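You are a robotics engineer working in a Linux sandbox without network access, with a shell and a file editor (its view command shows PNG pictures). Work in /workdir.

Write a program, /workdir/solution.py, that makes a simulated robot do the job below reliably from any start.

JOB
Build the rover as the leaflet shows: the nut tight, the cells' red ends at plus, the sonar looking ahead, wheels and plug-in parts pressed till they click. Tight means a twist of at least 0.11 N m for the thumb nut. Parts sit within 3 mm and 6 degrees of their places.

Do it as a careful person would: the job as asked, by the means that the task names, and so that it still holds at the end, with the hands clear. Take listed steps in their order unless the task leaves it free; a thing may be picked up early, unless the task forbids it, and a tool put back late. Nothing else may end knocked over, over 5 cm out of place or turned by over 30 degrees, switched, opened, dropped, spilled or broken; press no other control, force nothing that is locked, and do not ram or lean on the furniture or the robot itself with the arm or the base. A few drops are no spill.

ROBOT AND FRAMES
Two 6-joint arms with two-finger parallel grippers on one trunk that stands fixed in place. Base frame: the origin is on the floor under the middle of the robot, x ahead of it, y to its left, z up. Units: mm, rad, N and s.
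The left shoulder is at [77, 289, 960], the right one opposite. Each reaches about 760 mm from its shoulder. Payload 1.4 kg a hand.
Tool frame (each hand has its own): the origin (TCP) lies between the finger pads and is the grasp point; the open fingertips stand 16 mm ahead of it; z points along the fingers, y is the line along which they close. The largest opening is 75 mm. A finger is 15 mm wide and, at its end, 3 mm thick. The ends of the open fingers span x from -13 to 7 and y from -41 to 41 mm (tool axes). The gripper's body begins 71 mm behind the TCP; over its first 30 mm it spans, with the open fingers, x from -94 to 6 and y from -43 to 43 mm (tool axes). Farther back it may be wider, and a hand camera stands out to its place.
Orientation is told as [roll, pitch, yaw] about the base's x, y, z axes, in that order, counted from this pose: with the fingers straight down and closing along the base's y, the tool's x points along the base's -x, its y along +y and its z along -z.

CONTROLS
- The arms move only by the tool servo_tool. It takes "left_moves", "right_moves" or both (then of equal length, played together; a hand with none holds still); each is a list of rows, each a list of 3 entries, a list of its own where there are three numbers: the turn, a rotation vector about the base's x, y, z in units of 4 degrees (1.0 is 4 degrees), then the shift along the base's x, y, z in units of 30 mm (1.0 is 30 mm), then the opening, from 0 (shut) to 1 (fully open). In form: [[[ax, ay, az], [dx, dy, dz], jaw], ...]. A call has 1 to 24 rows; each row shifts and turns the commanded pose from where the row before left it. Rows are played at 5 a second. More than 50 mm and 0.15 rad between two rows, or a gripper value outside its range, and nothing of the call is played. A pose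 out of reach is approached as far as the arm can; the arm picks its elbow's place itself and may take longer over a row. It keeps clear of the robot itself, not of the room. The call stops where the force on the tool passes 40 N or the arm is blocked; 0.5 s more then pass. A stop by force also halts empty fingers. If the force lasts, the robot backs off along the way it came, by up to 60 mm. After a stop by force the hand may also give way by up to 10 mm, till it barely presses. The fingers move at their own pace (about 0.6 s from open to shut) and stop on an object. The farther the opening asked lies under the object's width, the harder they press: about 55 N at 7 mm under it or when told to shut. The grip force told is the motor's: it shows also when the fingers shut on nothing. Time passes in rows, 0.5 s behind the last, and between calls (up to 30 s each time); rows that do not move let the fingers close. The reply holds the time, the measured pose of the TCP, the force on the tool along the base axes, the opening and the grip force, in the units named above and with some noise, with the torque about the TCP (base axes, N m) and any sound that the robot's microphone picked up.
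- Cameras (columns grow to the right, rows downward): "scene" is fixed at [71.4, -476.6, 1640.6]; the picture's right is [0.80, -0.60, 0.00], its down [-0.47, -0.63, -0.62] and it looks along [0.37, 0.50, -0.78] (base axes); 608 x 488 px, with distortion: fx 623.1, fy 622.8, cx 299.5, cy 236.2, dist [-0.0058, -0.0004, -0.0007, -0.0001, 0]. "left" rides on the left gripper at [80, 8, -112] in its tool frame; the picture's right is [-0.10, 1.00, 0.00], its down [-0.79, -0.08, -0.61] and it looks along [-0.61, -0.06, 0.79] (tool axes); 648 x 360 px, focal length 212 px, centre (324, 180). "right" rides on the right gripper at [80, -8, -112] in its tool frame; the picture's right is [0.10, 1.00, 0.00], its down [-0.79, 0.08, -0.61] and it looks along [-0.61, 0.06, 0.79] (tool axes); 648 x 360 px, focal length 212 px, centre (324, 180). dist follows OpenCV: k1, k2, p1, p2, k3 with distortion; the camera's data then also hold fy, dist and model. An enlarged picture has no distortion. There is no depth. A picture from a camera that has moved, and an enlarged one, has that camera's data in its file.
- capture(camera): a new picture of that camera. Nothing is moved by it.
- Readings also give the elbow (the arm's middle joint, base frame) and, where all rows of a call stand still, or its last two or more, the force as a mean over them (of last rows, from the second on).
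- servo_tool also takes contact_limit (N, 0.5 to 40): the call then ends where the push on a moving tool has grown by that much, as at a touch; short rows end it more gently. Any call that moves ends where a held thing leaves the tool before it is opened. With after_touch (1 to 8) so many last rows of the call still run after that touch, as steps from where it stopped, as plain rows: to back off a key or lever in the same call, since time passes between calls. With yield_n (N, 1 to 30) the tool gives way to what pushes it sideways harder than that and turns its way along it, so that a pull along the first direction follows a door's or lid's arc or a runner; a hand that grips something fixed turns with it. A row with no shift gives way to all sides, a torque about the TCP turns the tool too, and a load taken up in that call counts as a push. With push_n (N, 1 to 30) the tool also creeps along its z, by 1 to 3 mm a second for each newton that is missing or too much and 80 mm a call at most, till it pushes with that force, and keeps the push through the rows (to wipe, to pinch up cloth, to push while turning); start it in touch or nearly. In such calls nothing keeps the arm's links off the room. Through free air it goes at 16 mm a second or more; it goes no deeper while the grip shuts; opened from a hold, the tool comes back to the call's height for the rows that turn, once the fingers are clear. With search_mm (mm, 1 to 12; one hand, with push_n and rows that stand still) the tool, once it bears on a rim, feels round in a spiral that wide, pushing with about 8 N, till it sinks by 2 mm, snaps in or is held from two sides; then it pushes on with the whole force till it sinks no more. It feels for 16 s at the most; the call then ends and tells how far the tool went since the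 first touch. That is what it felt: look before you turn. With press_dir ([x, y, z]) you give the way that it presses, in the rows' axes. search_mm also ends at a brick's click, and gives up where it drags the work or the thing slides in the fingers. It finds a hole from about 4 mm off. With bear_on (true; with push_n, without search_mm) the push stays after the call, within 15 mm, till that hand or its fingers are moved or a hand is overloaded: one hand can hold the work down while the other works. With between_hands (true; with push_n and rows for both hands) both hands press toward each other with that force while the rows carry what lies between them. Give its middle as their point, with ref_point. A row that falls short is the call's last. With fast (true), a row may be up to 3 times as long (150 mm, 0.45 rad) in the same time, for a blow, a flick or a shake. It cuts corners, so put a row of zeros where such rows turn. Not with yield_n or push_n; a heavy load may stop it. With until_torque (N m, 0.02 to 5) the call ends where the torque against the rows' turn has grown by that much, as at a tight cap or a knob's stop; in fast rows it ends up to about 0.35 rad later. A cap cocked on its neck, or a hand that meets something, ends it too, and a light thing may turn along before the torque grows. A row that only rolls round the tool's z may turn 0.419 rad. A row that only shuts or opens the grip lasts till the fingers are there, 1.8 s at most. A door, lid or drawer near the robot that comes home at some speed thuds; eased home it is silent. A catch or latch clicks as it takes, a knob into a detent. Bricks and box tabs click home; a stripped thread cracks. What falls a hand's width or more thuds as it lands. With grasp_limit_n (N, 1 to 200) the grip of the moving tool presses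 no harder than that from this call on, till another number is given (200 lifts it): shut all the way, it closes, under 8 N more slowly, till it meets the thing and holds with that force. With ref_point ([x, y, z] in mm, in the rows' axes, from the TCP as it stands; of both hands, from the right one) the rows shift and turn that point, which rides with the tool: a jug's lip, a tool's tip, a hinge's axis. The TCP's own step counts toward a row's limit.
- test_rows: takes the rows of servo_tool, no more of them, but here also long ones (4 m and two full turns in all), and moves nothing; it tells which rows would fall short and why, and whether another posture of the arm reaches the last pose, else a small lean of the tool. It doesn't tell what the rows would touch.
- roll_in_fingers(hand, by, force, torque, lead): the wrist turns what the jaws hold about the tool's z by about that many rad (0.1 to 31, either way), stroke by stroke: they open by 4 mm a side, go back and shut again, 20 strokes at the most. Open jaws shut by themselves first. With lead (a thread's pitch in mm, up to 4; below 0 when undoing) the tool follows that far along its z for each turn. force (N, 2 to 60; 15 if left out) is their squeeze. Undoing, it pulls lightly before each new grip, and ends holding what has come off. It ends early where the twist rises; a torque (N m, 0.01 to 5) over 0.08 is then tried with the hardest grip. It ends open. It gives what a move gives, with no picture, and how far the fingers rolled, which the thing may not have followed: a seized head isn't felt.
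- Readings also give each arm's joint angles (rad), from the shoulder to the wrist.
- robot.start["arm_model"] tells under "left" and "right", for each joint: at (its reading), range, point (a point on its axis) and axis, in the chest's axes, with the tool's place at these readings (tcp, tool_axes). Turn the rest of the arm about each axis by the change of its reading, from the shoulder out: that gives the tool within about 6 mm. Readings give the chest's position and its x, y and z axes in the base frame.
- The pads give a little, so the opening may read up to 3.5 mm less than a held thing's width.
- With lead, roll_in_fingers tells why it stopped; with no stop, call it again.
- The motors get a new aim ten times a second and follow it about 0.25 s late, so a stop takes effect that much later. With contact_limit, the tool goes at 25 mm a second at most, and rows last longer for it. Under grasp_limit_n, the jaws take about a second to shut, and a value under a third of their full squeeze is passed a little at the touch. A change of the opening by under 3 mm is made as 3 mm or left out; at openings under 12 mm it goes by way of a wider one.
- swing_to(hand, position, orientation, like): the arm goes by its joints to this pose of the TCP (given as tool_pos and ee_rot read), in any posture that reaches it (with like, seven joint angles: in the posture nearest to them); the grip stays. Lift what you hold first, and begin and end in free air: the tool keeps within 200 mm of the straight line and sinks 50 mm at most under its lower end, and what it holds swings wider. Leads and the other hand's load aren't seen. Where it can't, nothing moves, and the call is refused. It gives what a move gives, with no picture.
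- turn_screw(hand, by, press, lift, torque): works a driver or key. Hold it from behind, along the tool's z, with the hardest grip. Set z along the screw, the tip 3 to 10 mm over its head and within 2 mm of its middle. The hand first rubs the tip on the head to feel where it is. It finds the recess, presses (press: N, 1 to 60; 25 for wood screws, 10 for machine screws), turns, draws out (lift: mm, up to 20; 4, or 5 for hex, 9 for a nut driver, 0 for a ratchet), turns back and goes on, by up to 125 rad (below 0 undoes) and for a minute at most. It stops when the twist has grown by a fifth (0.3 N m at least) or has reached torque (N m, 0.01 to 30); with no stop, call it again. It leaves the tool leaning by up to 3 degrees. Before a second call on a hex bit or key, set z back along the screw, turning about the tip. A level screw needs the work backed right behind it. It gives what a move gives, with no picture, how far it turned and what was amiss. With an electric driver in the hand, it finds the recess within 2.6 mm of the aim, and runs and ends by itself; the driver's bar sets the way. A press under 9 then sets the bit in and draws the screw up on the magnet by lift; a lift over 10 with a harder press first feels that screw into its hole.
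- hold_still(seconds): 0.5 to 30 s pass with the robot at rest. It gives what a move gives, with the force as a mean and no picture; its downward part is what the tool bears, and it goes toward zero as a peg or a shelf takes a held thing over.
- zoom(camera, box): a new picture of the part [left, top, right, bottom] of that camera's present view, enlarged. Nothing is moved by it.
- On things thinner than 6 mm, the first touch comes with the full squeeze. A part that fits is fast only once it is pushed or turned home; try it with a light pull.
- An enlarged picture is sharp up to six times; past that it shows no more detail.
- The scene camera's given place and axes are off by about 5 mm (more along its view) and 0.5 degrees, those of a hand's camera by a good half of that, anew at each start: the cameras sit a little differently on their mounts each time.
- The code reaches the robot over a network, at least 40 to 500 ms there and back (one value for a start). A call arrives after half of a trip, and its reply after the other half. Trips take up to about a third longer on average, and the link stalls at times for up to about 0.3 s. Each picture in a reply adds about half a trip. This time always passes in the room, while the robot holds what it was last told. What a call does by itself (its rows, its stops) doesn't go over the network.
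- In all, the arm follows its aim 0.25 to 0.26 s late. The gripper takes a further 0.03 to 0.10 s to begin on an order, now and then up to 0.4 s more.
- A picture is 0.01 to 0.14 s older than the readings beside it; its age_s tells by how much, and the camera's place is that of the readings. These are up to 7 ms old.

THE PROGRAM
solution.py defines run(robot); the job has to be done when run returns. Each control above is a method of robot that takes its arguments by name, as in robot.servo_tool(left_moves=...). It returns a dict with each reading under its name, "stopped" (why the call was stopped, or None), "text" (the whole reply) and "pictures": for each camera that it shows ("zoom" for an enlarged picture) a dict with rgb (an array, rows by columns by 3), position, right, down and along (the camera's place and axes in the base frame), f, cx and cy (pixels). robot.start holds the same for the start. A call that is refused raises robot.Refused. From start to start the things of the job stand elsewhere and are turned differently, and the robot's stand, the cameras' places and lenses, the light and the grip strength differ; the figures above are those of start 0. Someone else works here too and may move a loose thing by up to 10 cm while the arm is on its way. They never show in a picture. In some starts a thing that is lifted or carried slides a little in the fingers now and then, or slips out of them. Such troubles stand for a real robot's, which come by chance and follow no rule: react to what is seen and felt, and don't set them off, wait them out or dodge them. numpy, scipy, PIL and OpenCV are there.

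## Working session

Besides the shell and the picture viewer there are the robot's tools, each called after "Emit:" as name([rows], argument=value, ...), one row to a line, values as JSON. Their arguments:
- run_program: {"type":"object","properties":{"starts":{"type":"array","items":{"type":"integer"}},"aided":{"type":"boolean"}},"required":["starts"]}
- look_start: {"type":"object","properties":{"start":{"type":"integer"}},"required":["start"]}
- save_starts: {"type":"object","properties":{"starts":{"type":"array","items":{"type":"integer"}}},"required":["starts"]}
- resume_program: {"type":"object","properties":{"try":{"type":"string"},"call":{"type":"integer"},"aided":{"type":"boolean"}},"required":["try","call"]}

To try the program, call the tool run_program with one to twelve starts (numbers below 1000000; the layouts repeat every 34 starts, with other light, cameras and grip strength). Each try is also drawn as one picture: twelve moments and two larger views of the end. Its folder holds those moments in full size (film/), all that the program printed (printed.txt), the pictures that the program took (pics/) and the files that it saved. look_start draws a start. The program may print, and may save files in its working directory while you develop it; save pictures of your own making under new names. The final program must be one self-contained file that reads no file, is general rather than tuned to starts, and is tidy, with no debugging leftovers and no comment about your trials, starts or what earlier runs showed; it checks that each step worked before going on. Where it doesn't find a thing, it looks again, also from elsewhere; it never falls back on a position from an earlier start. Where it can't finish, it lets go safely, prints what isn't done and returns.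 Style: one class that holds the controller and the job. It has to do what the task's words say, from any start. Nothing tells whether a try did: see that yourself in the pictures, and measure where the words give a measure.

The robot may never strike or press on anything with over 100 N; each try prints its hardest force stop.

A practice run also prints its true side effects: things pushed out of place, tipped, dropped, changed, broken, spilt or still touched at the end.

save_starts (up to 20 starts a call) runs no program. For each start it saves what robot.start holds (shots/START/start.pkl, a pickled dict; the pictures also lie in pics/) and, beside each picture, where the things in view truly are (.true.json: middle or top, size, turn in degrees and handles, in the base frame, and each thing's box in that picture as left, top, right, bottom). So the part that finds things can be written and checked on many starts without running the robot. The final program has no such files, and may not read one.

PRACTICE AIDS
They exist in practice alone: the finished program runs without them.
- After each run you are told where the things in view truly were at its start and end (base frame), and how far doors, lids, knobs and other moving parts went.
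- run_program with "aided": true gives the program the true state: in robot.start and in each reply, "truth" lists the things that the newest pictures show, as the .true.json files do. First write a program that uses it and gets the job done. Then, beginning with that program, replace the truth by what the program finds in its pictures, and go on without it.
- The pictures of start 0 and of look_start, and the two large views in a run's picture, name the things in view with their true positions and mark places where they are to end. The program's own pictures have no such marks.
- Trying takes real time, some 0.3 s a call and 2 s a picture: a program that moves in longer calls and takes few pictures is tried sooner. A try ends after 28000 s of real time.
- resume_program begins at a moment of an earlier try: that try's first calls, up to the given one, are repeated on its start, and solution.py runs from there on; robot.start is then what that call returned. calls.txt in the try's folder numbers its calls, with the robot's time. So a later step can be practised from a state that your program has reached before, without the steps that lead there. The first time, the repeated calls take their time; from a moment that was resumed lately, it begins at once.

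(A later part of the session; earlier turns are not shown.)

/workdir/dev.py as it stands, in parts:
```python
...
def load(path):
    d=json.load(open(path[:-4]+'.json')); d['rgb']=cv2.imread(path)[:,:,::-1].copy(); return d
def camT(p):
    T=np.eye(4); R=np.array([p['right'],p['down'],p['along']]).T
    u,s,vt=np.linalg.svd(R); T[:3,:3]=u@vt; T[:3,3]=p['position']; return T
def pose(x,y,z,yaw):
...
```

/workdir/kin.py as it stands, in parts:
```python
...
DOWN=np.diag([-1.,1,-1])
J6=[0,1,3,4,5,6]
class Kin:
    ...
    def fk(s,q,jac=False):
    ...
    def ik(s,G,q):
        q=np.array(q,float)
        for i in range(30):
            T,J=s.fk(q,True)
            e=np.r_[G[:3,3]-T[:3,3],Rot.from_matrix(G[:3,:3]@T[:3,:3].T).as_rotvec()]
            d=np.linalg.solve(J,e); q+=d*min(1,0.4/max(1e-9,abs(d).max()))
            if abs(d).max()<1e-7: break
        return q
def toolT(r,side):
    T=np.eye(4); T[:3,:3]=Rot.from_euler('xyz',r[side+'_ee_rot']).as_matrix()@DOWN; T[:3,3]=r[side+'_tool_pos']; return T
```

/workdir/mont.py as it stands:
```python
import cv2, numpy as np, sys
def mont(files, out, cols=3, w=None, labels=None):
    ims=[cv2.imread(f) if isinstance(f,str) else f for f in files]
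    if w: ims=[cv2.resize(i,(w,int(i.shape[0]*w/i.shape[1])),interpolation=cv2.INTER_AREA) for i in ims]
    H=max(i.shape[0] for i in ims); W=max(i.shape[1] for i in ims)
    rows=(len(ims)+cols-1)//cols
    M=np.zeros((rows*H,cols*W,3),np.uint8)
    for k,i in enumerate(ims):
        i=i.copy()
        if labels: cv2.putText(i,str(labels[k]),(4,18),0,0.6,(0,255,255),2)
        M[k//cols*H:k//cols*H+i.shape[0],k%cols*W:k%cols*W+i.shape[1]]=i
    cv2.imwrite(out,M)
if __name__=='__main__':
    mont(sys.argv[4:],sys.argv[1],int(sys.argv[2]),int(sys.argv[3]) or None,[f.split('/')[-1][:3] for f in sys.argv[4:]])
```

View /workdir/tmp/a.png

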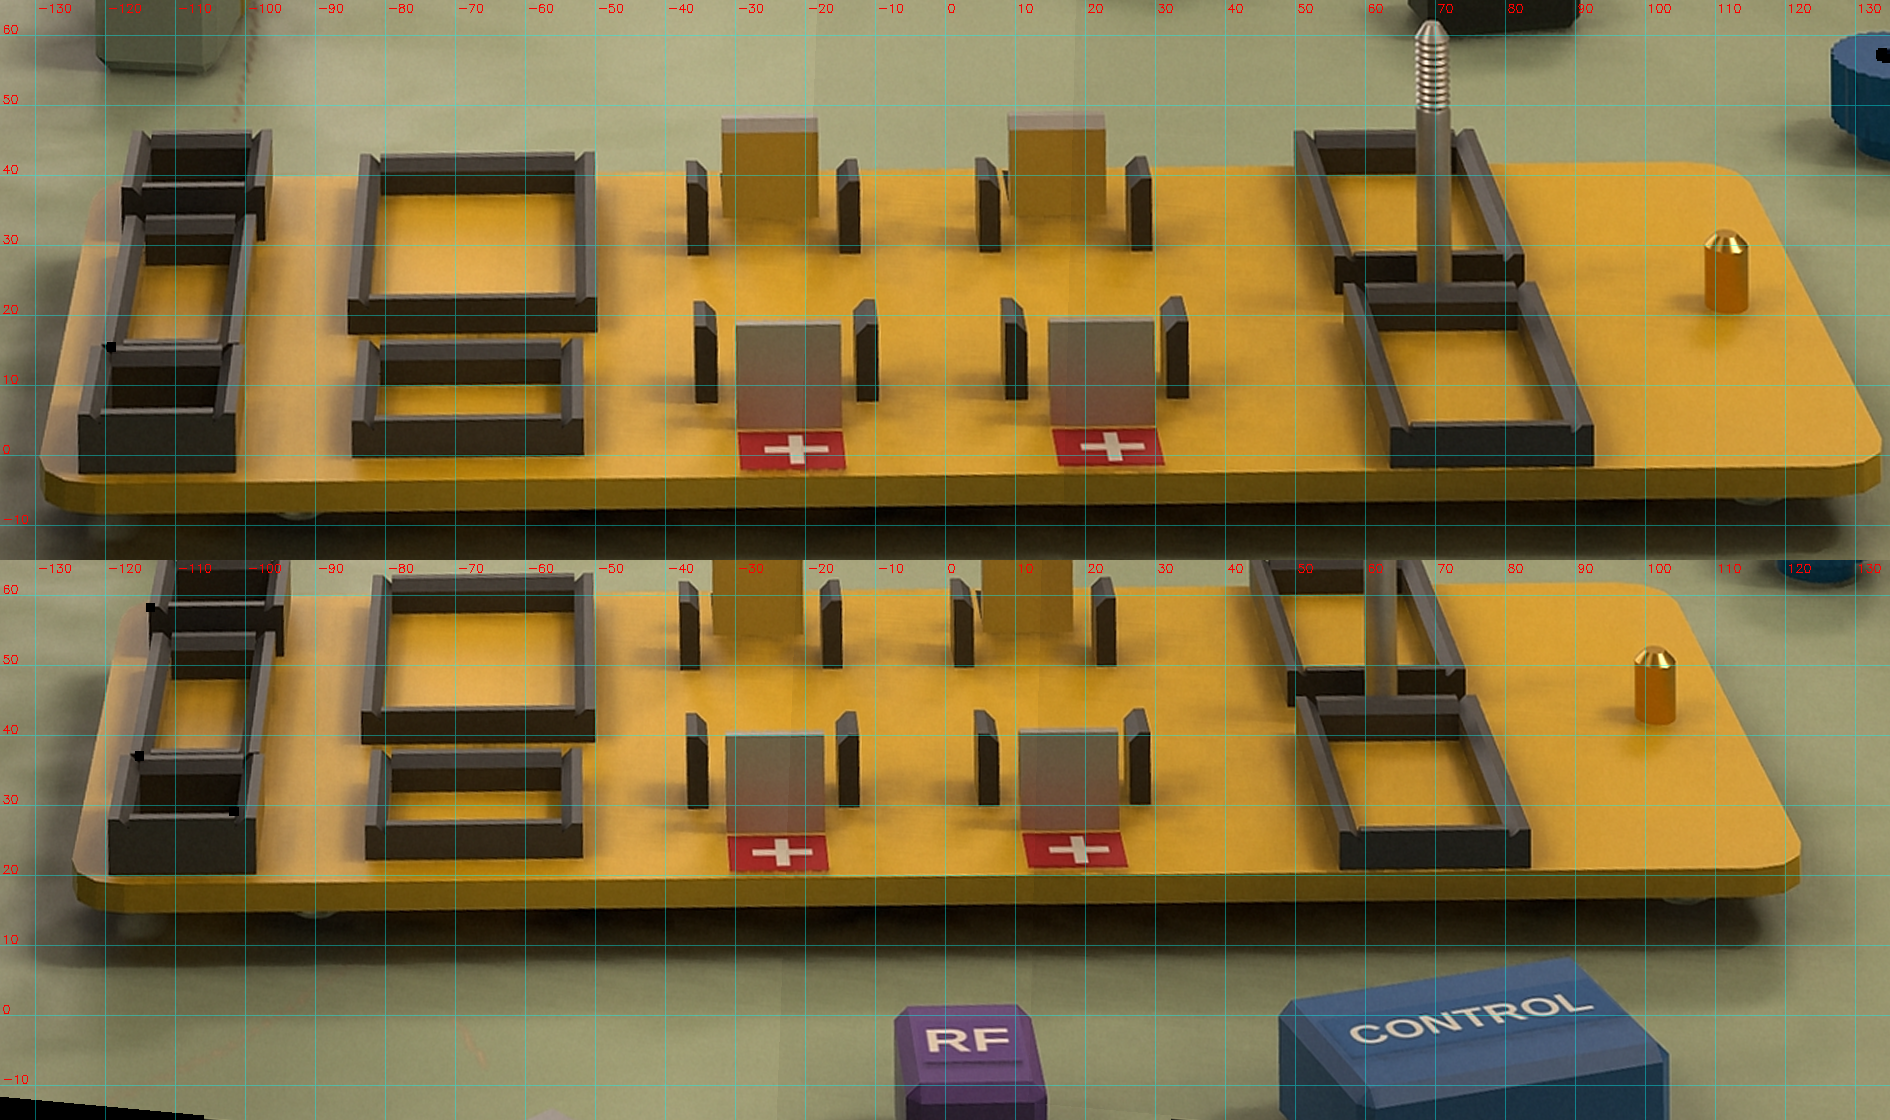

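```bash
cd /workdir; mkdir -p src; cat > src/a_geom.py <<'EOF'
import itertools
from types import SimpleNamespace

import cv2
import numpy as np
from scipy.spatial import ConvexHull
from scipy.spatial.transform import Rotation

# ---------------------------------------------------------------- rigid motions

X, Y, Z = np.eye(3)


def unit(v):
    return v / (np.linalg.norm(v, axis=-1, keepdims=True) + 1e-12)


def turn(axis, degrees):
    return Rotation.from_rotvec(np.multiply(axis, np.radians(degrees))).as_matrix()


def frame(place=(0, 0, 0), axes=np.eye(3)):
    pose = np.eye(4)
    pose[:3, :3], pose[:3, 3] = axes, place
    return pose


def inverse(pose):
    return frame(-pose[:3, :3].T @ pose[:3, 3], pose[:3, :3].T)


def carry(pose, points):
    return np.asarray(points, float) @ pose[:3, :3].T + pose[:3, 3]


def nudged(pose, step):
    """The pose shifted by step[:3] and turned about its own origin by step[3:]."""
    return frame(pose[:3, 3] + step[:3], Rotation.from_rotvec(step[3:]).as_matrix() @ pose[:3, :3])


def gap(start, goal):
    """The step that nudges start into goal."""
    return np.r_[goal[:3, 3] - start[:3, 3], Rotation.from_matrix(goal[:3, :3] @ start[:3, :3].T).as_rotvec()]


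def shifted(pose, by):
    return frame(pose[:3, 3] + by, pose[:3, :3])


def square(axes):
    u, _, vt = np.linalg.svd(axes)
    return u @ vt


def angle(a, b):
    return np.degrees(np.arccos(np.clip(unit(np.asarray(a, float)) @ unit(np.asarray(b, float)), -1, 1)))


def apart(a, b):
    """Distance in mm and angle in degrees between two poses."""
    step = gap(a, b)
    return np.linalg.norm(step[:3]), np.degrees(np.linalg.norm(step[3:]))

EOF
cat > src/b_shapes.py <<'EOF'

# ---------------------------------------------------------------- shapes

PAINTS = {
    "table": (150, 165, 125), "deck": (200, 155, 35), "rim": (55, 53, 48), "black": (32, 32, 28),
    "red": (170, 45, 40), "blue": (35, 95, 150), "sky": (40, 130, 200), "purple": (90, 55, 125),
    "green": (45, 115, 55), "orange": (205, 85, 20), "cream": (205, 198, 170), "wood": (175, 130, 80),
    "gold": (165, 125, 35), "steel": (135, 140, 125), "finger": (45, 45, 40), "unsure": (0, 0, 0),
}
PAINT = {name: i for i, name in enumerate(PAINTS)}
PALETTE = np.array(list(PAINTS.values()), float)


def block(size, at=(0, 0, 0), bevel=0.0):
    corners = np.array(list(itertools.product((-1, 1), repeat=3)))
    cuts = bevel * (1 - np.eye(3)) if bevel else [0]
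    return np.vstack([corners * (np.divide(size, 2) - cut) for cut in cuts]) + at


def lathe(profile, at=(0, 0, 0), axis=2, sides=32):
    """A body of revolution from (radius, height) pairs."""
    a = np.arange(sides) * 2 * np.pi / sides
    grow = 2 / (1 + np.cos(np.pi / sides))
    rings = [np.c_[grow * r * np.cos(a), grow * r * np.sin(a), np.full(sides, h)] for r, h in profile]
    return np.roll(np.vstack(rings), axis - 2, axis=1) + at


def plate(width, length, radius, low, high):
    a = np.radians(np.linspace(0, 90, 4))
    arc = np.c_[width / 2 - radius + radius * np.cos(a), length / 2 - radius + radius * np.sin(a)]
    return np.array([(sx * x, sy * y, z) for x, y in arc for sx in (-1, 1) for sy in (-1, 1) for z in (low, high)])


def wall(centre, axis, inner, thick, length, low, high, lead=1.5):
    """A wall whose face, with a lead-in at its top, lies at inner along the axis from the centre."""
    out = np.sign(inner)
    section = [(0, low), (thick, low), (thick, high), (lead, high), (0, high - lead * 4 / 3)]
    points = np.array([(inner + out * d, s * length / 2, z) for d, z in section for s in (-1, 1)])
    return points[:, [axis, 1 - axis, 2]] + (*centre, 0)


def socket(centre, width, length, low, high, thick=3.0):
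    return ([wall(centre, 0, s * width / 2, thick, length + 2 * thick, low, high) for s in (-1, 1)]
            + [wall(centre, 1, s * length / 2, thick, width + 2 * thick, low, high) for s in (-1, 1)])


def shape(solids, spacing=0.8):
    """Convex solids, given as (corners, paint), with their faces and with points along their edges."""
    planes, starts, paints, edge_rows = [], [], [], []
    for corners, paint in solids:
        hull = ConvexHull(corners)
        faces = hull.equations
        starts.append(sum(map(len, planes)))
        planes.append(faces[np.unique(faces.round(4) + 0.0, axis=0, return_index=True)[1]])
        paints.append(PAINT[paint])
        for i, others in enumerate(hull.neighbors):
            for k, j in enumerate(others):
                if i < j and faces[i, :3] @ faces[j, :3] < 0.9999:
                    a, b = corners[np.delete(hull.simplices[i], k)]
                    n = max(1, round(np.linalg.norm(b - a) / spacing))
                    points = a + (np.arange(n)[:, None] + 0.5) / n * (b - a)
                    facts = np.r_[unit(b - a), faces[i, :3], faces[j, :3], PAINT[paint]]
                    edge_rows.append(np.c_[points, np.tile(facts, (n, 1))])
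    rows = np.vstack(edge_rows)
    bodies = [corners for corners, _ in solids]
    corners = np.vstack(bodies)
    return SimpleNamespace(
        planes=planes, paints=paints, bodies=bodies, corners=corners[ConvexHull(corners).vertices],
        middles=np.array([(b.min(0) + b.max(0)) / 2 for b in bodies]),
        radii=np.array([np.linalg.norm(np.ptp(b, axis=0)) / 2 for b in bodies]),
        points=rows[:, :3], tangents=rows[:, 3:6], left=rows[:, 6:9], right=rows[:, 9:12],
        paint=rows[:, 12].astype(int))


def cast(world, eye, rays):
    """How far unit rays from the eye go till they meet one of the (shape, pose) pairs, and the paint there."""
    depth, paint = np.full(len(rays), np.inf), np.full(len(rays), PAINT["table"])
    for body, pose in world:
        origin, local = carry(inverse(pose), eye), rays @ pose[:3, :3]
        toward = body.middles - origin
        near = np.sum(toward ** 2, axis=1) - (local @ toward.T) ** 2 < body.radii ** 2
        for k in np.flatnonzero(near.any(axis=0)):
            rows, faces = np.flatnonzero(near[:, k]), body.planes[k]
            slope = local[rows] @ faces[:, :3].T
            reach = -(faces[:, :3] @ origin + faces[:, 3]) / np.where(slope == 0, 1e-12, slope)
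            enter = np.where(slope < 0, reach, -np.inf).max(axis=1)
            leave = np.where(slope >= 0, reach, np.inf).min(axis=1)
            hit = (enter < leave) & (enter > 0) & (enter < depth[rows])
            depth[rows[hit]], paint[rows[hit]] = enter[hit], body.paints[k]
    return depth, paint

EOF
cat > src/c_models.py <<'EOF'

# ---------------------------------------------------------------- the kit

DECK = 12.0


def chassis_solids(p):
    """The chassis: x toward the plus marks, y toward the tail, z up from the table."""
    solids = [(plate(100, 245, p['rad'], DECK - p['thick'], DECK), "deck"),
              (lathe([(2.5, DECK), (2.5, 49.5), (1, 52)], (0, p['axle'], 0), sides=12), "unsure"),
              (lathe([(3, DECK), (3, 20.5), (1.5, 23)], (0, p['peg'], 0), sides=12), "unsure")]
    c = p['clear']; t = p['wall']
    rims = socket((p['cx'], p['cy']), 44 + c, 28 + c, DECK, DECK + p['h2'], t) + socket((p['rx'], p['cy']), 18 + c, 24 + c, DECK, DECK + p['h2'], t)
    rims += socket((0, p['fy']), 36 + c, p['sw'], DECK, DECK + p['h3'], t)
    for s in (-1, 1):
        rims += socket((s * p['mx'], p['axle']), p['ml'], p['mw'], DECK, DECK + p['h1'], t)
        rims += socket((s * p['lx'], p['fy']), 14 + c, 14 + c, DECK, DECK + p['h4'], t)
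        for y in (p['y1'], p['y2']):
            rims += [wall((s * p['px'], y), 1, k * p['pi'], t, p['pl'], DECK, DECK + p['h5']) for k in (-1, 1)]
            solids.append((wall((0, y), 0, s * p['ex'], 3, 14, DECK, DECK + 14), "unsure"))
            solids.append((block((p['kw'], 14, 0.1), (s * p['kx'], y, DECK)), "red" if s > 0 else "black"))
    return solids + [(rim, "rim") for rim in rims]

CH = dict(rad=8, thick=5, axle=70, peg=110, clear=0.8, wall=3, cx=-20, cy=-65.5, rx=31, fy=-106, sw=12.8, mx=27, ml=39, mw=20.8, lx=37,
          h1=5.5, h2=5.5, h3=5.5, h4=8, h5=12, y1=20, y2=-22, px=24, pi=9.4, pl=8, ex=33.2, kw=11, kx=42.8)
EOF
cat > src/d_vision.py <<'EOF'

# ---------------------------------------------------------------- pictures


def picture(data):
    axes = square(np.array([data["right"], data["down"], data["along"]]).T)
    return SimpleNamespace(rgb=data["rgb"].astype(np.float32), f=data["f"], middle=np.array([data["cx"], data["cy"]]),
                           size=np.array(data["rgb"].shape[1::-1]), pose=frame(data["position"], axes))


def pixels(pic, points):
    """Where points, given in the camera's axes, lie in the picture."""
    return pic.middle + pic.f * points[..., :2] / np.maximum(points[..., 2:], 1.0)


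def rays_at(pic, uv):
    flat = (np.asarray(uv, float) - pic.middle) / pic.f
    return unit(np.concatenate([flat, np.ones_like(flat[..., :1])], axis=-1))


def colours_at(image, uv):
    at = (uv - 0.5).astype(np.float32)
    return cv2.remap(image, at[..., 0], at[..., 1], cv2.INTER_LINEAR, borderMode=cv2.BORDER_REPLICATE)


def within(pic, uv, margin):
    return np.all((uv > margin) & (uv < pic.size - margin), axis=-1)


def edges_seen(pic, body, pose, others=(), most=700):
    """Points on the edges that the camera sees, with the paints on both sides. Poses are in the camera's axes."""
    points = carry(pose, body.points)
    rays = unit(points)
    left, right = body.left @ pose[:3, :3].T, body.right @ pose[:3, :3].T
    facing = np.c_[np.sum(left * rays, axis=1), np.sum(right * rays, axis=1)] < 0
    crease = facing.all(axis=1) & (np.sum(left * right, axis=1) < 0.85)
    keep = np.flatnonzero(((facing[:, 0] != facing[:, 1]) | crease) & (points[:, 2] > 20)
                          & within(pic, pixels(pic, points), 4))
    keep = keep[np.linspace(0, len(keep) - 1, min(len(keep), 3 * most)).astype(int)]
    points, rays, tangents = points[keep], rays[keep], body.tangents[keep] @ pose[:3, :3].T
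    across = unit(np.cross(tangents, rays))
    across *= np.sign(np.sum(across * (left + right)[keep], axis=1))[:, None]
    distance = np.linalg.norm(points, axis=1)
    aside = across * np.maximum(0.3, 1.2 * distance / pic.f)[:, None]
    depth, paint = cast([(body, pose), *others], np.zeros(3),
                        unit(np.vstack([points + 0.02 * across, points - aside, points + aside])))
    depth, (_, inner, outer) = depth.reshape(3, -1), paint.reshape(3, -1)
    crease = crease[keep]
    good = (depth[0] > distance - 0.5) & (inner == body.paint[keep]) & (depth[1] > distance - 3)
    good &= (inner != PAINT["unsure"]) & (outer != PAINT["unsure"]) & (depth[2] > distance - 3)
    plain = np.abs(PALETTE[inner] - PALETTE[outer]).max(axis=1) < 30
    good &= ~plain | (inner == PAINT["steel"]) | (crease & (inner != PAINT["rim"]))
    good = np.flatnonzero(good)
    good = good[np.linspace(0, len(good) - 1, min(len(good), most)).astype(int)]
    uv = pixels(pic, points[good])
    along = unit(pixels(pic, points[good] + 0.1 * tangents[good]) - uv)
    normals = along[:, ::-1] * (1, -1)
    normals *= np.sign(np.sum(normals * (pixels(pic, points[good] + 0.1 * across[good]) - uv), axis=1))[:, None]
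    loose = plain | (inner == PAINT["steel"]) | (outer == PAINT["steel"])
    return SimpleNamespace(points=body.points[keep][good], normals=normals, inner=inner[good], outer=outer[good],
                           loose=loose[good], crease=(crease & plain)[good], index=keep[good])


TONES = np.array([[0.25, 0.25, 0.25], [1.0, -1.0, 0.0], [0.45, 0.45, -0.9]])


def edge_strengths(pic, edges, uv, reach):
    """How much the picture, at whole pixel steps across each edge, changes as that edge's paints would have it."""
    steps = np.arange(-reach - 3, reach + 4)
    along = edges.normals[:, ::-1] * (1, -1)
    line = uv[:, None] + steps[None, :, None] * edges.normals[:, None]
    profile = sum(colours_at(pic.rgb, line + k * along[:, None]) for k in (-2, -1, 0, 1, 2)) / 5
    rise = (profile[:, 4:] + profile[:, 3:-1] - profile[:, 1:-3] - profile[:, :-4]) / 2
    level = (profile[:, 4:] + profile[:, :-4]).mean(axis=2) / 2 + 25
    change = rise @ TONES.T
    wanted = unit((PALETTE[edges.outer] - PALETTE[edges.inner]) @ TONES.T)
    size = np.linalg.norm(change, axis=2)
    agree = np.einsum("ijk,ik->ij", change, wanted)
    raw = np.where(edges.loose[:, None], size, np.maximum(agree, 0) ** 2 / (size + 1e-6))
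    return raw, raw / level


def edge_offsets(pic, edges, uv, reach):
    """How many pixels outward each edge is found, and how sure that is."""
    raw, strength = edge_strengths(pic, edges, uv, reach)
    steps = np.arange(-reach, reach + 1)
    peak = (raw[:, 1:-1] >= raw[:, :-2]) & (raw[:, 1:-1] > raw[:, 2:])
    sure = 1 - np.exp(-(strength[:, 1:-1] / 0.15) ** 2)
    merit = peak * np.sqrt(strength[:, 1:-1]) * sure * np.exp(-0.7 * (steps / reach) ** 2)
    best, rows = merit.argmax(axis=1), np.arange(len(uv))
    before, top, after = (raw[rows, best + k] for k in range(3))
    fine = np.clip(0.5 * (after - before) / (2 * top - before - after + 1e-6), -0.5, 0.5)
    return steps[best] + fine, (peak * sure)[rows, best]


def slopes(pic, edges, pose):
    """Pixels that each edge moves outward for each component of a nudge of the pose."""
    points = carry(pose, edges.points)
    pull = np.c_[edges.normals, -np.sum(edges.normals * points[:, :2], axis=1) / points[:, 2]] * pic.f / points[:, 2:]
    return np.c_[pull, np.cross(points - pose[:3, 3], pull)]


def spread(mm, degrees, axes=np.eye(3)):
    """The weight of a guess that is good to so many mm along, and degrees about, the given axes."""
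    both = np.kron(np.eye(2), axes)
    return both @ np.diag(np.r_[np.broadcast_to(mm, 3), np.radians(np.broadcast_to(degrees, 3))] ** -2.0) @ both.T


def fit(pic, body, pose, others=(), guess=None, weight=spread(20, 10), reaches=(3, 2, 1.2, 0.7, 0.5, 0.4)):
    """Lay a shape's edges on those of the picture, seeking them within the reaches (mm) in turn."""
    guess = pose if guess is None else guess
    result = SimpleNamespace(pose=pose, score=0.0, count=0, weight=weight)
    for reach_mm in reaches:
        edges = edges_seen(pic, body, pose, others)
        if len(edges.points) < 12:
            return result
        scale = pic.f / np.median(carry(pose, edges.points)[:, 2])
        reach = max(2, round(reach_mm * scale))
        uv = pixels(pic, carry(pose, edges.points))
        offsets, sure = edge_offsets(pic, edges, uv, reach)
        sure = sure * np.where(edges.crease, 0.4 * (reach_mm < 1), 1)
        rows, step, back = slopes(pic, edges, pose), np.zeros(6), gap(pose, guess)
        for width in (reach, reach / 2, reach / 3, max(0.6, reach / 5)):
            weights = sure / (1 + ((offsets - rows @ step) / width) ** 2) ** 2
            trust = min(1, 60 / len(rows)) / max(0.5, reach / 5) ** 2
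            normal = trust * (rows.T * weights) @ rows
            step = np.linalg.solve(normal + weight, trust * rows.T @ (weights * offsets) + weight @ back)
        pose = nudged(pose, step)
    misses = offsets - rows @ step
    matched = sure * np.exp(-0.5 * (misses / max(1.0, 0.2 * scale)) ** 2)
    outline = ~edges.crease
    return SimpleNamespace(pose=pose, score=matched[outline].sum() / (outline.sum() + 5), count=len(rows),
                           weight=normal, edges=edges, misses=misses, sure=sure)


def slide(pic, body, pose, others=(), reach_mm=15, blur_mm=0.7):
    """Shift a shape across the line of sight to where its outline meets the most edges; gives the pose and a mark."""
    edges = edges_seen(pic, body, pose, others, most=160)
    use = ~edges.crease
    if use.sum() < 10:
        return pose, 0.0
    points = carry(pose, edges.points[use])
    scale = pic.f / np.median(points[:, 2])
    shrink = max(1, round(blur_mm * scale))
    cache = pic.__dict__.setdefault("slopes", {})
    if shrink not in cache:
        small = cv2.GaussianBlur(pic.rgb, (0, 0), 0.8 * shrink)[shrink // 2::shrink, shrink // 2::shrink]
        level = small.mean(axis=2, keepdims=True) + 25
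        cache[shrink] = [cv2.Sobel(small, -1, *way) / 4 @ TONES.T.astype(np.float32) / level for way in ((1, 0), (0, 1))]
    by_x, by_y = cache[shrink]
    n = max(1, round(reach_mm * scale / shrink))
    by_x, by_y = (np.pad(g, ((n, n + 1), (n, n + 1), (0, 0))) for g in (by_x, by_y))
    wanted = unit((PALETTE[edges.outer] - PALETTE[edges.inner]) @ TONES.T).astype(np.float32)
    total = np.zeros((2 * n + 1, 2 * n + 1), np.float32)
    cells = (pixels(pic, points) / shrink).astype(int)
    for (u, v), (nx, ny), tone, loose in zip(cells, edges.normals[use], wanted[use], edges.loose[use]):
        window = np.s_[v:v + 2 * n + 1, u:u + 2 * n + 1]
        change = float(nx) * by_x[window] + float(ny) * by_y[window]
        size = np.sqrt(np.einsum("ijk,ijk->ij", change, change))
        value = 0.7 * size if loose else np.maximum(change @ tone, 0) ** 2 / (size + 1e-6)
        total += value / (value + 0.15)
    v, u = np.unravel_index(total.argmax(), total.shape)
    middle = points.mean(axis=0)
    ray = rays_at(pic, pixels(pic, middle) + (np.array([u, v]) - n) * shrink)
    swing = Rotation.from_rotvec(np.cross(unit(middle), ray)).as_matrix()
    return frame(axes=swing) @ pose, total.max() / (len(cells) + 5)

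EOF
cat > build.py <<'EOF'
import glob
open('/workdir/lib.py','w').write(''.join(open(f).read() for f in sorted(glob.glob('/workdir/src/*.py'))))
EOF
cat >> dev.py <<'EOF'
def draw(pic,items,up=2,crop=None):
    import lib
    im=cv2.resize(np.clip(pic.rgb,0,255).astype(np.uint8)[:,:,::-1],None,fx=up,fy=up,interpolation=cv2.INTER_CUBIC)
    for k,(b,T) in enumerate(items):
        e=lib.edges_seen(pic,b,T,items[:k]+items[k+1:],most=3000)
        if not len(e.points): continue
        for (u,v),c in zip(lib.pixels(pic,lib.carry(T,e.points))*up,e.crease):
            cv2.circle(im,(int((u-.5)*16),int((v-.5)*16)),12,(255,255,0) if c else (255,0,255),-1,cv2.LINE_AA,4)
    return im
EOF
python3 build.py; cat > t1.py <<'EOF'
from lib import *
import dev,glob,time
from mont import mont
np.set_printoptions(precision=2,suppress=True,linewidth=200)
t=time.time(); B=shape(chassis_solids(CH)); print(time.time()-t,len(B.points))
ims=[]
sets=[(f,dev.pose(388,-113,740,-90)) for f in sorted(glob.glob('runs/007_start9/pics/*zoom.png'))[:2]]+[('runs/006_start14/pics/001_zoom.png',dev.pose(339,-85,740,-100)),('runs/006_start14/pics/003_zoom.png',dev.pose(339,-85,740,-100))]
for f,W in sets:
    p=picture(dev.load(f)); T0=inverse(p.pose)@W
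    t=time.time(); T,m=slide(p,B,T0,reach_mm=25,blur_mm=1.2); t1=time.time()
    r=fit(p,B,T); print(m,r.score,r.count,t1-t,time.time()-t1,gap(W,p.pose@r.pose)*[1,1,1,57.3,57.3,57.3])
    ims.append(dev.draw(p,[(B,r.pose)],1.5))
mont(ims,'tmp/a.png',2)
EOF
python3 t1.py
```

```text
0.04716086387634277 11494
0.4817947 0.8745480262214019 700 0.023712873458862305 0.06753969192504883 [ 9.28  6.07  1.22  0.64 -3.44 -0.13]
0.48425797 0.8598720002821775 700 0.01743459701538086 0.0683908462524414 [ 8.8   7.86  1.65  0.73 -3.48 -0.04]
0.5934811 0.44929892292873425 700 0.016844749450683594 0.08144235610961914 [ -4.06 -13.7   14.44   0.01  -0.57   0.05]
0.6521885 0.6296856004852239 700 0.01731109619140625 0.07697224617004395 [ -5.52 -16.83  15.61  -0.24  -0.72   0.06]
```

View /workdir/tmp/a.png

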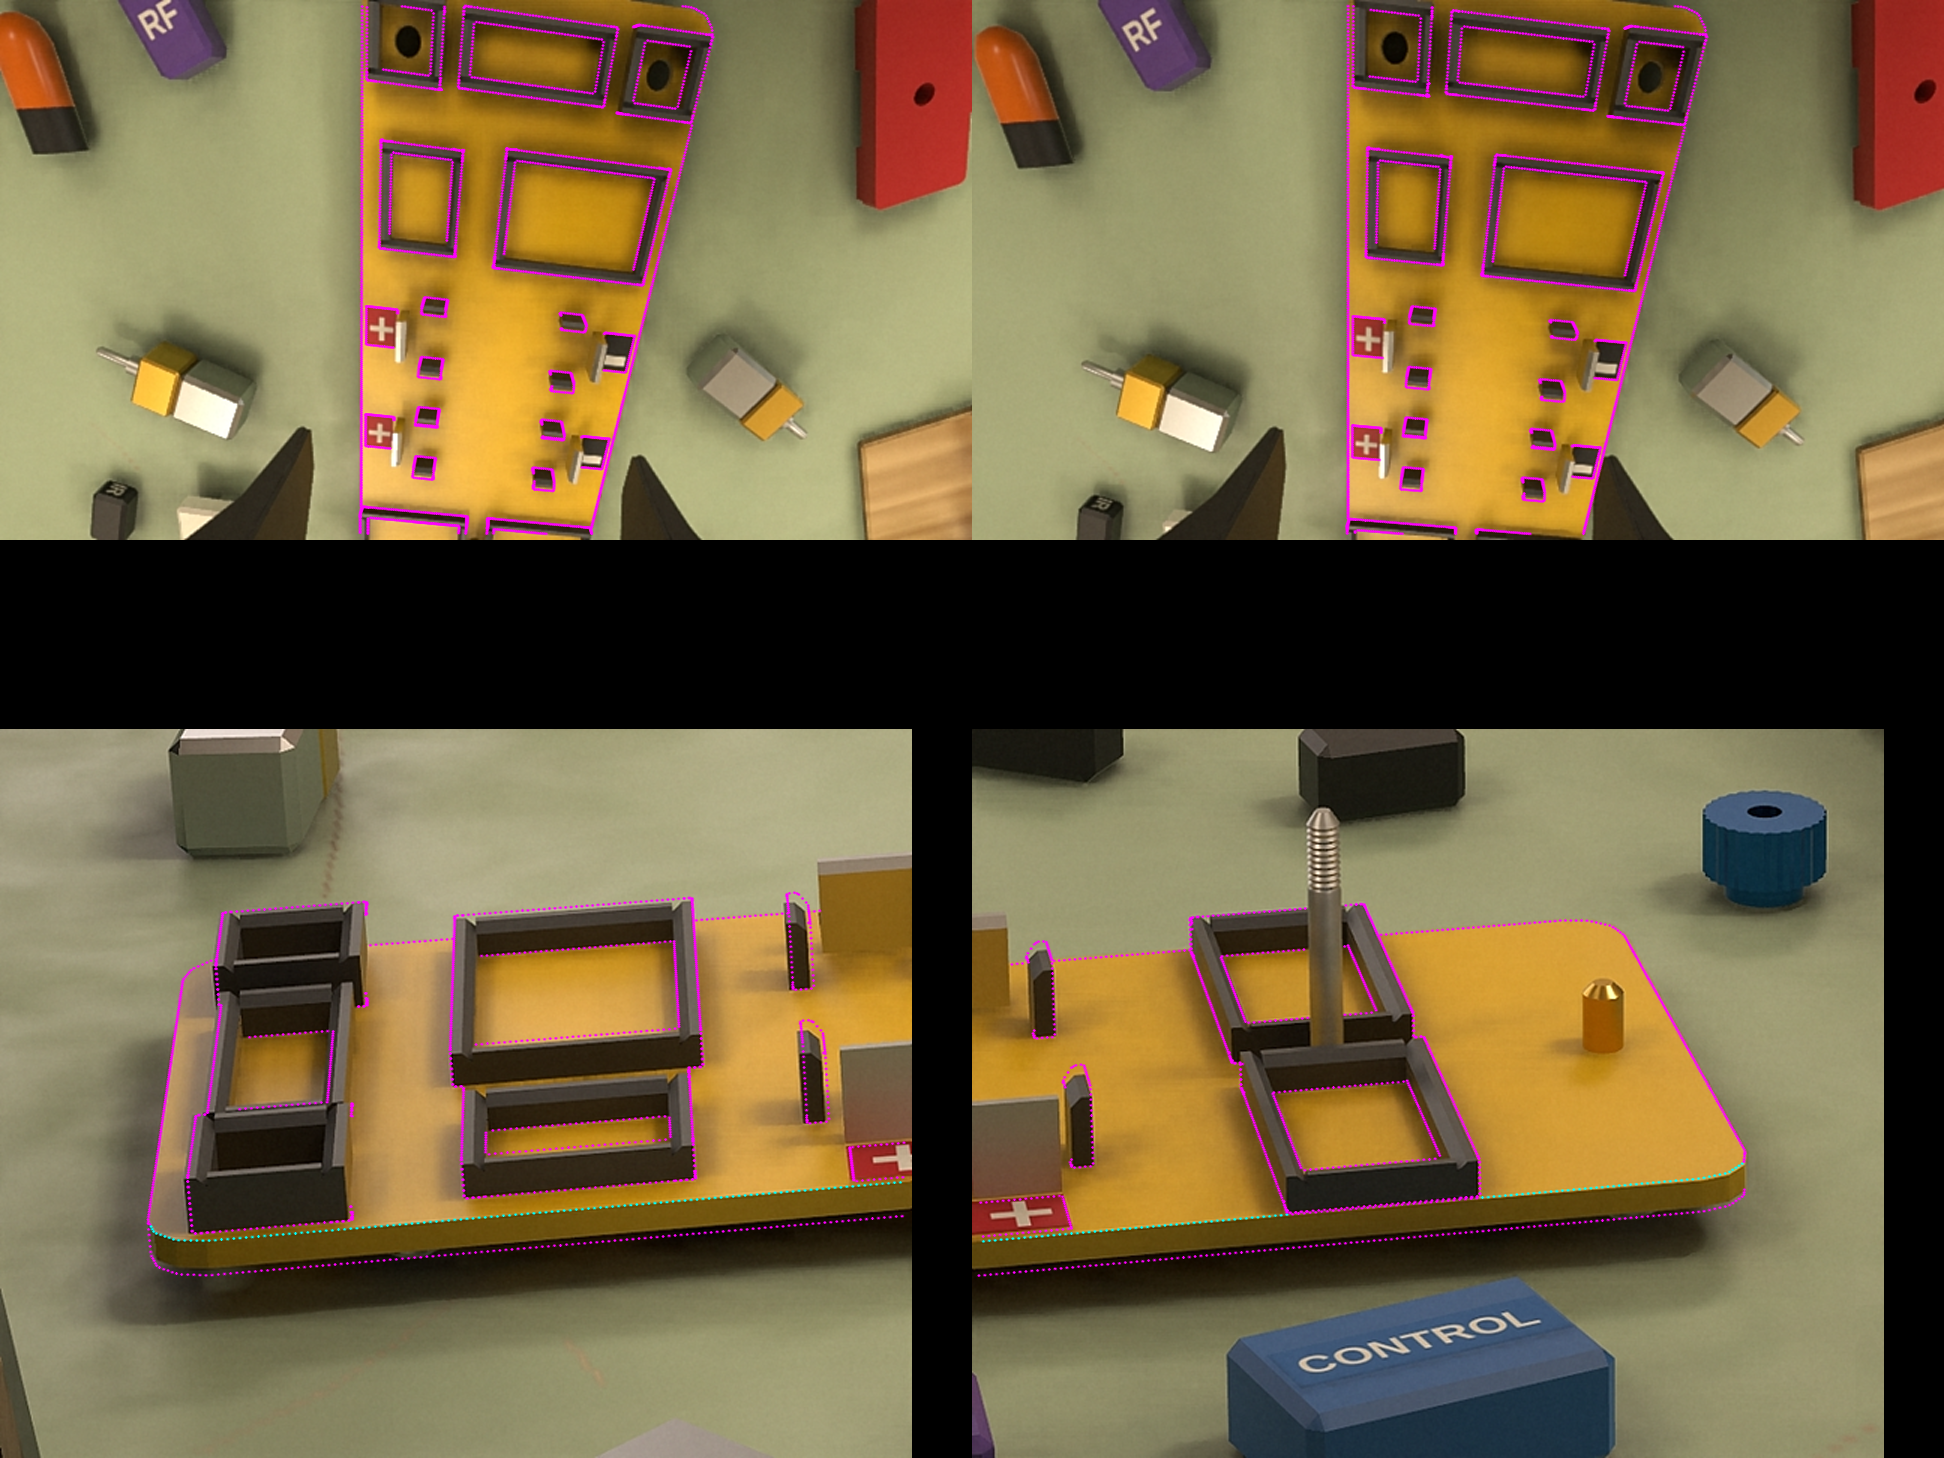

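```bash
cd /workdir; cat > t2.py <<'EOF'
import pickle,numpy as np,glob,dev
from kin import *
from lib import *
np.set_printoptions(precision=2,suppress=True,linewidth=200)
log=pickle.load(open('runs/007_start9/log.pkl','rb'))
K=Kin(log[0][2],'right')
C=np.eye(4); C[:3,:3]=DOWN; C[:3,3]=log[1][1]
E=[];Tq=[];pics=[]
for kind,arg,r in log[1:]:
    if kind=='move':
        C[:3,:3]=Rot.from_rotvec(np.array(arg[0][0])*np.radians(4)).as_matrix()@C[:3,:3]; C[:3,3]+=np.array(arg[0][1])*30
    if kind=='pic': pics.append((q,qc-q)); continue
    qr=np.array(r['right_joint angles'])[J6]; T=toolT(r,'right')
    q=K.ik(T,qr); qc=K.ik(C,qr)
    if kind=='hold':
        J=K.fk(q,True)[1]
        E.append(qc-q); Tq.append(J.T@np.r_[np.array(r['right_mean force'])/1000,r['right_moment']])
E=np.array(E);Tq=np.array(Tq)
for j in range(6):
    a=np.polyfit(E[:,j],Tq[:,j],1); print(j,a,np.std(Tq[:,j]-np.polyval(a,E[:,j])).round(3),np.percentile(E[:,j]*1e3,[2,10,25,50,75,90,98]))
B=shape(chassis_solids(CH)); W=dev.pose(388,-113,740,-90)
for f,(q,e) in zip(sorted(glob.glob('runs/007_start9/pics/*zoom.png')),pics):
    p=picture(dev.load(f)); T,m=slide(p,B,inverse(p.pose)@W,reach_mm=25,blur_mm=1.2); r=fit(p,B,T)
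    true=W@inverse(r.pose); J=K.fk(q,True)[1]; rel=inverse(p.pose)@K.fk(q)
    g=gap(K.fk(q),true@rel)
    print(g*[1,1,1,57.3,57.3,57.3],np.linalg.solve(J,g)*1e3,e*1e3)
EOF
python3 t2.py
```

```text
0 [-15.52  -0.  ] 0.071 [-8.02 -6.37 -4.95 -0.82  3.65  6.79  8.85]
1 [7.28 0.03] 0.183 [-26.67 -24.47 -15.34  -1.8   11.24  19.46  23.06]
2 [-46.77  -0.08] 0.265 [-19.43 -16.6  -13.3    3.75   9.89  11.33  15.32]
3 [31.19 -0.  ] 0.329 [-12.94 -11.42  -8.59  -2.93   8.15  12.23  15.73]
4 [-1.04 -0.  ] 0.05 [-11.98 -10.01  -8.09   3.1    7.35   8.8   11.53]
5 [-2.48  0.  ] 0.042 [-11.29  -8.82  -7.12   3.38   7.85   9.34  11.54]
[-1.99 -4.79  0.6  -0.64  3.44  0.13] [-15.78  39.35 -53.3   72.2  -18.29 -18.16] [-5.47  5.24 -9.36 -2.03  3.31 -4.07]
[-1.78 -6.42  0.24 -0.73  3.48  0.04] [-19.26  39.12 -51.15  71.86 -16.48 -20.21] [  2.8  -20.43  10.14  -8.57  -7.85  10.92]
[-1.86 -5.3   0.58 -0.75  3.58  0.11] [-16.76  42.23 -56.42  76.11 -17.2  -19.05] [ -3.89 -12.79   5.42  -8.41  -6.65  -7.38]
[-1.93 -5.34 -0.05 -0.7   3.69  0.11] [-17.64  43.51 -55.79  75.25 -19.33 -19.75] [ -3.84 -30.71  15.35 -12.18   8.18  -7.86]
[-1.29 -7.24 -0.08 -0.76  3.61 -0.09] [-22.43  41.05 -52.37  73.09 -18.07 -21.07] [  2.29 -24.51   5.46  -2.89   2.8   10.95]
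[-1.95 -5.79  0.61 -0.78  3.52  0.15] [-17.46  39.87 -53.87  74.79 -16.8  -20.27] [-2.98 -2.32  7.11 -6.61 -9.2   3.38]
[-2.17 -5.43  0.07 -0.65  3.51  0.22] [-16.85  39.79 -51.31  70.86 -17.92 -20.96] [ -4.56 -23.45   3.75  -7.33  -8.19   7.91]
[-1.28 -5.7   0.72 -0.8   3.34  0.06] [-17.27  39.82 -55.55  74.24 -15.08 -18.28] [ -0.04  11.17 -16.64  12.77  -7.43  -8.28]
[-2.39 -5.06  0.84 -0.81  3.55  0.21] [-14.75  40.57 -56.77  77.82 -15.57 -18.26] [ -8.02   9.22 -11.86  -3.3  -11.96  -8.26]
[-2.64 -5.16  0.99 -0.81  3.47  0.15] [-14.29  38.42 -56.45  78.37 -15.56 -16.37] [-1.39 22.83  5.72 -6.43  7.38  5.45]
[-0.41 -7.04  0.11 -0.77  3.38 -0.16] [-22.23  40.33 -54.01  72.11 -16.46 -19.15] [  3.79   2.27 -16.01  10.54  -7.24 -10.01]
[-2.25 -4.93  0.74 -0.73  3.47  0.17] [-15.01  39.63 -54.22  74.28 -16.43 -18.25] [ -6.7   -1.91  11.62 -13.28   1.22   3.58]
[-0.5  -6.75  0.07 -0.59  3.34 -0.17] [-22.48  39.11 -50.77  67.92 -18.2  -19.77] [  5.62  -3.42 -14.91  15.79   5.14   5.8 ]
[-2.53 -5.18  0.44 -0.82  3.57  0.18] [-15.22  40.23 -54.8   76.52 -16.63 -18.07] [ -5.44  -1.8    9.84 -11.45  -5.87  -6.21]
[-1.85 -6.38 -0.23 -0.68  3.64 -0.07] [-20.56  40.8  -51.15  72.17 -19.15 -19.36] [  2.65 -22.46   4.48  -3.77   3.1   -6.96]
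[-0.3  -6.2   1.45 -0.6   3.41 -0.27] [-21.4   40.89 -59.39  76.29 -17.77 -16.97] [ 6.57 16.47 -8.3   7.87  8.79 -8.78]
[-1.37 -6.48  0.09 -0.56  3.58 -0.12] [-21.66  40.5  -52.12  71.37 -20.01 -19.98] [  0.45 -24.66   8.35 -10.88   4.98  -0.9 ]
[-2.3  -5.56  0.79 -0.69  3.54  0.09] [-16.89  38.88 -54.83  76.41 -18.09 -18.27] [  0.48  15.93   9.3  -12.94   7.33  -1.97]
[-1.74 -4.93  0.32 -0.68  3.43  0.1 ] [-15.61  41.32 -55.82  73.39 -16.16 -17.55] [ -4.36 -15.01  -2.22   7.18  -9.01  -8.58]
[-1.79 -4.28  1.08 -0.56  3.37  0.1 ] [-14.89  38.97 -55.51  73.23 -18.21 -16.81] [ -5.99  15.41 -10.35   2.3    6.45  -5.15]
```

```bash
cd /workdir
cat > src/e_arm.py <<'EOF'

# ---------------------------------------------------------------- the arms

DOWN = np.diag([-1.0, 1.0, -1.0])


def arm_geometry(start, side):
    """Link lengths and limits for the angles: heading, shoulder, elbow, wrist pitch, wrist swing and roll."""
    model, real = start["arm_model"][side], [0, 1, 3, 4, 5, 6]
    chest = frame(start["chest position"], np.array(start["chest axes"]).T)
    points, axes = carry(chest, model["point"])[real], np.array(model["axis"])[real] @ chest[:3, :3].T
    tool = chest @ frame(model["tcp"], square(np.array(model["tool_axes"]).T))
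    wrist = points[4] + axes[4] * (axes[4] @ (points[3] - points[4]))
    lengths = np.linalg.norm(np.diff([points[1], points[2], points[3], wrist], axis=0), axis=1)
    arm = SimpleNamespace(root=np.r_[points[0, :2], points[1, 2]], lead=np.linalg.norm((points[1] - points[0])[:2]),
                          lengths=lengths, wrist=carry(inverse(tool), wrist) * (1, 0, 1))
    angles = solve(arm, tool)[0]
    signs = np.sign(np.sum(jacobian(arm, angles)[3:].T * axes, axis=1))
    room = signs[:, None] * (np.array(model["range"])[real] - np.array(model["at"])[real, None])
    arm.limits = np.sort(angles[:, None] + room, axis=1)
    return arm


def solve(arm, tools):
    """The joint angles for tool poses, and by how many mm the arm could stretch farther."""
    x, z = tools[..., :3, 0], tools[..., :3, 2]
    wrist = tools[..., :3, 3] + tools[..., :3, :3] @ arm.wrist - arm.root
    heading = np.arctan2(wrist[..., 1], wrist[..., 0])
    out = np.stack([np.cos(heading), np.sin(heading), 0 * heading], axis=-1)
    side = np.cross(Z, out)
    swing = np.arcsin(np.clip(np.sum(z * side, axis=-1), -1, 1))
    pitch = np.arctan2(np.sum(z * out, axis=-1), z[..., 2]) % (2 * np.pi)
    plain = np.cos(pitch)[..., None] * out - np.sin(pitch)[..., None] * Z
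    roll = np.arctan2(np.sum(np.cross(plain, x) * z, axis=-1), np.sum(plain * x, axis=-1))
    upper, fore, last = arm.lengths
    far, high = np.sum(wrist * out, axis=-1) - arm.lead - last * np.sin(pitch), wrist[..., 2] - last * np.cos(pitch)
    elbow = np.arccos(np.clip((far ** 2 + high ** 2 - upper ** 2 - fore ** 2) / (2 * upper * fore), -1, 1))
    shoulder = np.arctan2(far, high) - np.arctan2(fore * np.sin(elbow), upper + fore * np.cos(elbow))
    angles = np.stack([heading, shoulder, elbow, pitch - shoulder - elbow, swing, roll], axis=-1)
    return angles, upper + fore - np.hypot(far, high)


def links(arm, angles):
    """The tool's pose, and a point on and the direction of each joint's axis."""
    heading, shoulder, elbow, pitch, swing, roll = np.moveaxis(np.asarray(angles, float), -1, 0)[..., None]
    out = np.cos(heading) * X + np.sin(heading) * Y
    side = np.cross(Z, out)
    points, lean = [arm.root + 0 * out, arm.root + arm.lead * out], 0
    for length, bend in zip(arm.lengths, (shoulder, elbow, pitch)):
        lean = lean + bend
        way = np.sin(lean) * out + np.cos(lean) * Z
        points.append(points[-1] + length * way)
    plain = np.cross(side, way)
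    z = np.cos(swing) * way + np.sin(swing) * side
    x = np.cos(roll) * plain + np.sin(roll) * np.cross(z, plain)
    tool = np.zeros(out.shape[:-1] + (4, 4))
    tool[..., :3, :3] = np.stack([x, np.cross(z, x), z], axis=-1)
    tool[..., :3, 3], tool[..., 3, 3] = points[-1] - tool[..., :3, :3] @ arm.wrist, 1
    return tool, np.stack([*points, points[-1]], axis=-2), np.stack([Z + 0 * out, side, side, side, -plain, z], axis=-2)


def jacobian(arm, angles):
    tool, points, axes = links(arm, angles)
    return np.vstack([np.cross(axes, tool[:3, 3] - points).T, axes.T])

EOF
python3 build.py; cat > t3.py <<'EOF'
from lib import *
import pickle, kin
np.set_printoptions(precision=3,suppress=True,linewidth=200)
for s in (0,9):
  d=pickle.load(open(f'shots/{s}/start.pkl','rb'))
  for side in ('left','right'):
    a=arm_geometry(d,side); K=kin.Kin(d,side); print(a.root,a.lead,a.lengths,a.wrist,a.limits.ravel())
    q=K.q0+np.random.uniform(-.5,.5,6); T=K.fk(q); th,sl=solve(a,T); print(th,q,abs(links(a,th)[0]-T).max(), abs(abs(jacobian(a,th))-abs(K.fk(q,True)[1])).max())
EOF
python3 t3.py
```

```text
[ 60.  300.1 960. ] 19.96922632452245 [264.051 252.183  73.987] [ -44.014    0.    -166.35 ] [-3.019  2.583 -1.536  2.06  -0.205  2.814 -1.296  1.776 -1.536  1.536 -2.059  2.06 ]
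[-0.211  0.649  0.8    1.467  0.412 -0.532] [0.211 0.648 1.04  1.227 1.982 0.532] 2.2737367544323206e-13 0.02273036239529702
[  60.  -299.9  960. ] 19.9972498109115 [264.037 252.221  74.002] [ -43.924   -0.    -166.387] [-2.583  3.019 -1.536  2.059 -0.205  2.814 -1.296  1.776 -1.536  1.536 -2.06   2.059]
[-0.773  0.067  1.92   1.589 -0.318 -0.146] [-0.773  0.067  2.16   1.349  1.889 -0.146] 1.1368683772161603e-13 0.0859808813727625
[ 59.9 300.  960. ] 20.003999600079982 [264.041 252.263  74.066] [ -43.974   -0.    -166.301] [-3.019  2.583 -1.536  2.059 -0.205  2.814 -1.296  1.776 -1.536  1.536 -2.059  2.06 ]
[0.679 0.542 1.961 1.956 0.307 0.293] [-0.679  0.542  2.201  1.716  1.877 -0.293] 1.1368683772161603e-13 0.07374498383961736
[  59.9 -300.   960. ] 20.000249998437525 [263.961 252.282  74.042] [ -44.059   -0.    -166.307] [-2.583  3.02  -1.536  2.059 -0.206  2.814 -1.295  1.776 -1.536  1.536 -2.059  2.06 ]
[-0.062 -0.129  1.964  1.258 -0.233  0.311] [-0.062 -0.129  2.204  1.018  1.804  0.311] 1.1368683772161603e-13 0.07573390284252568
```

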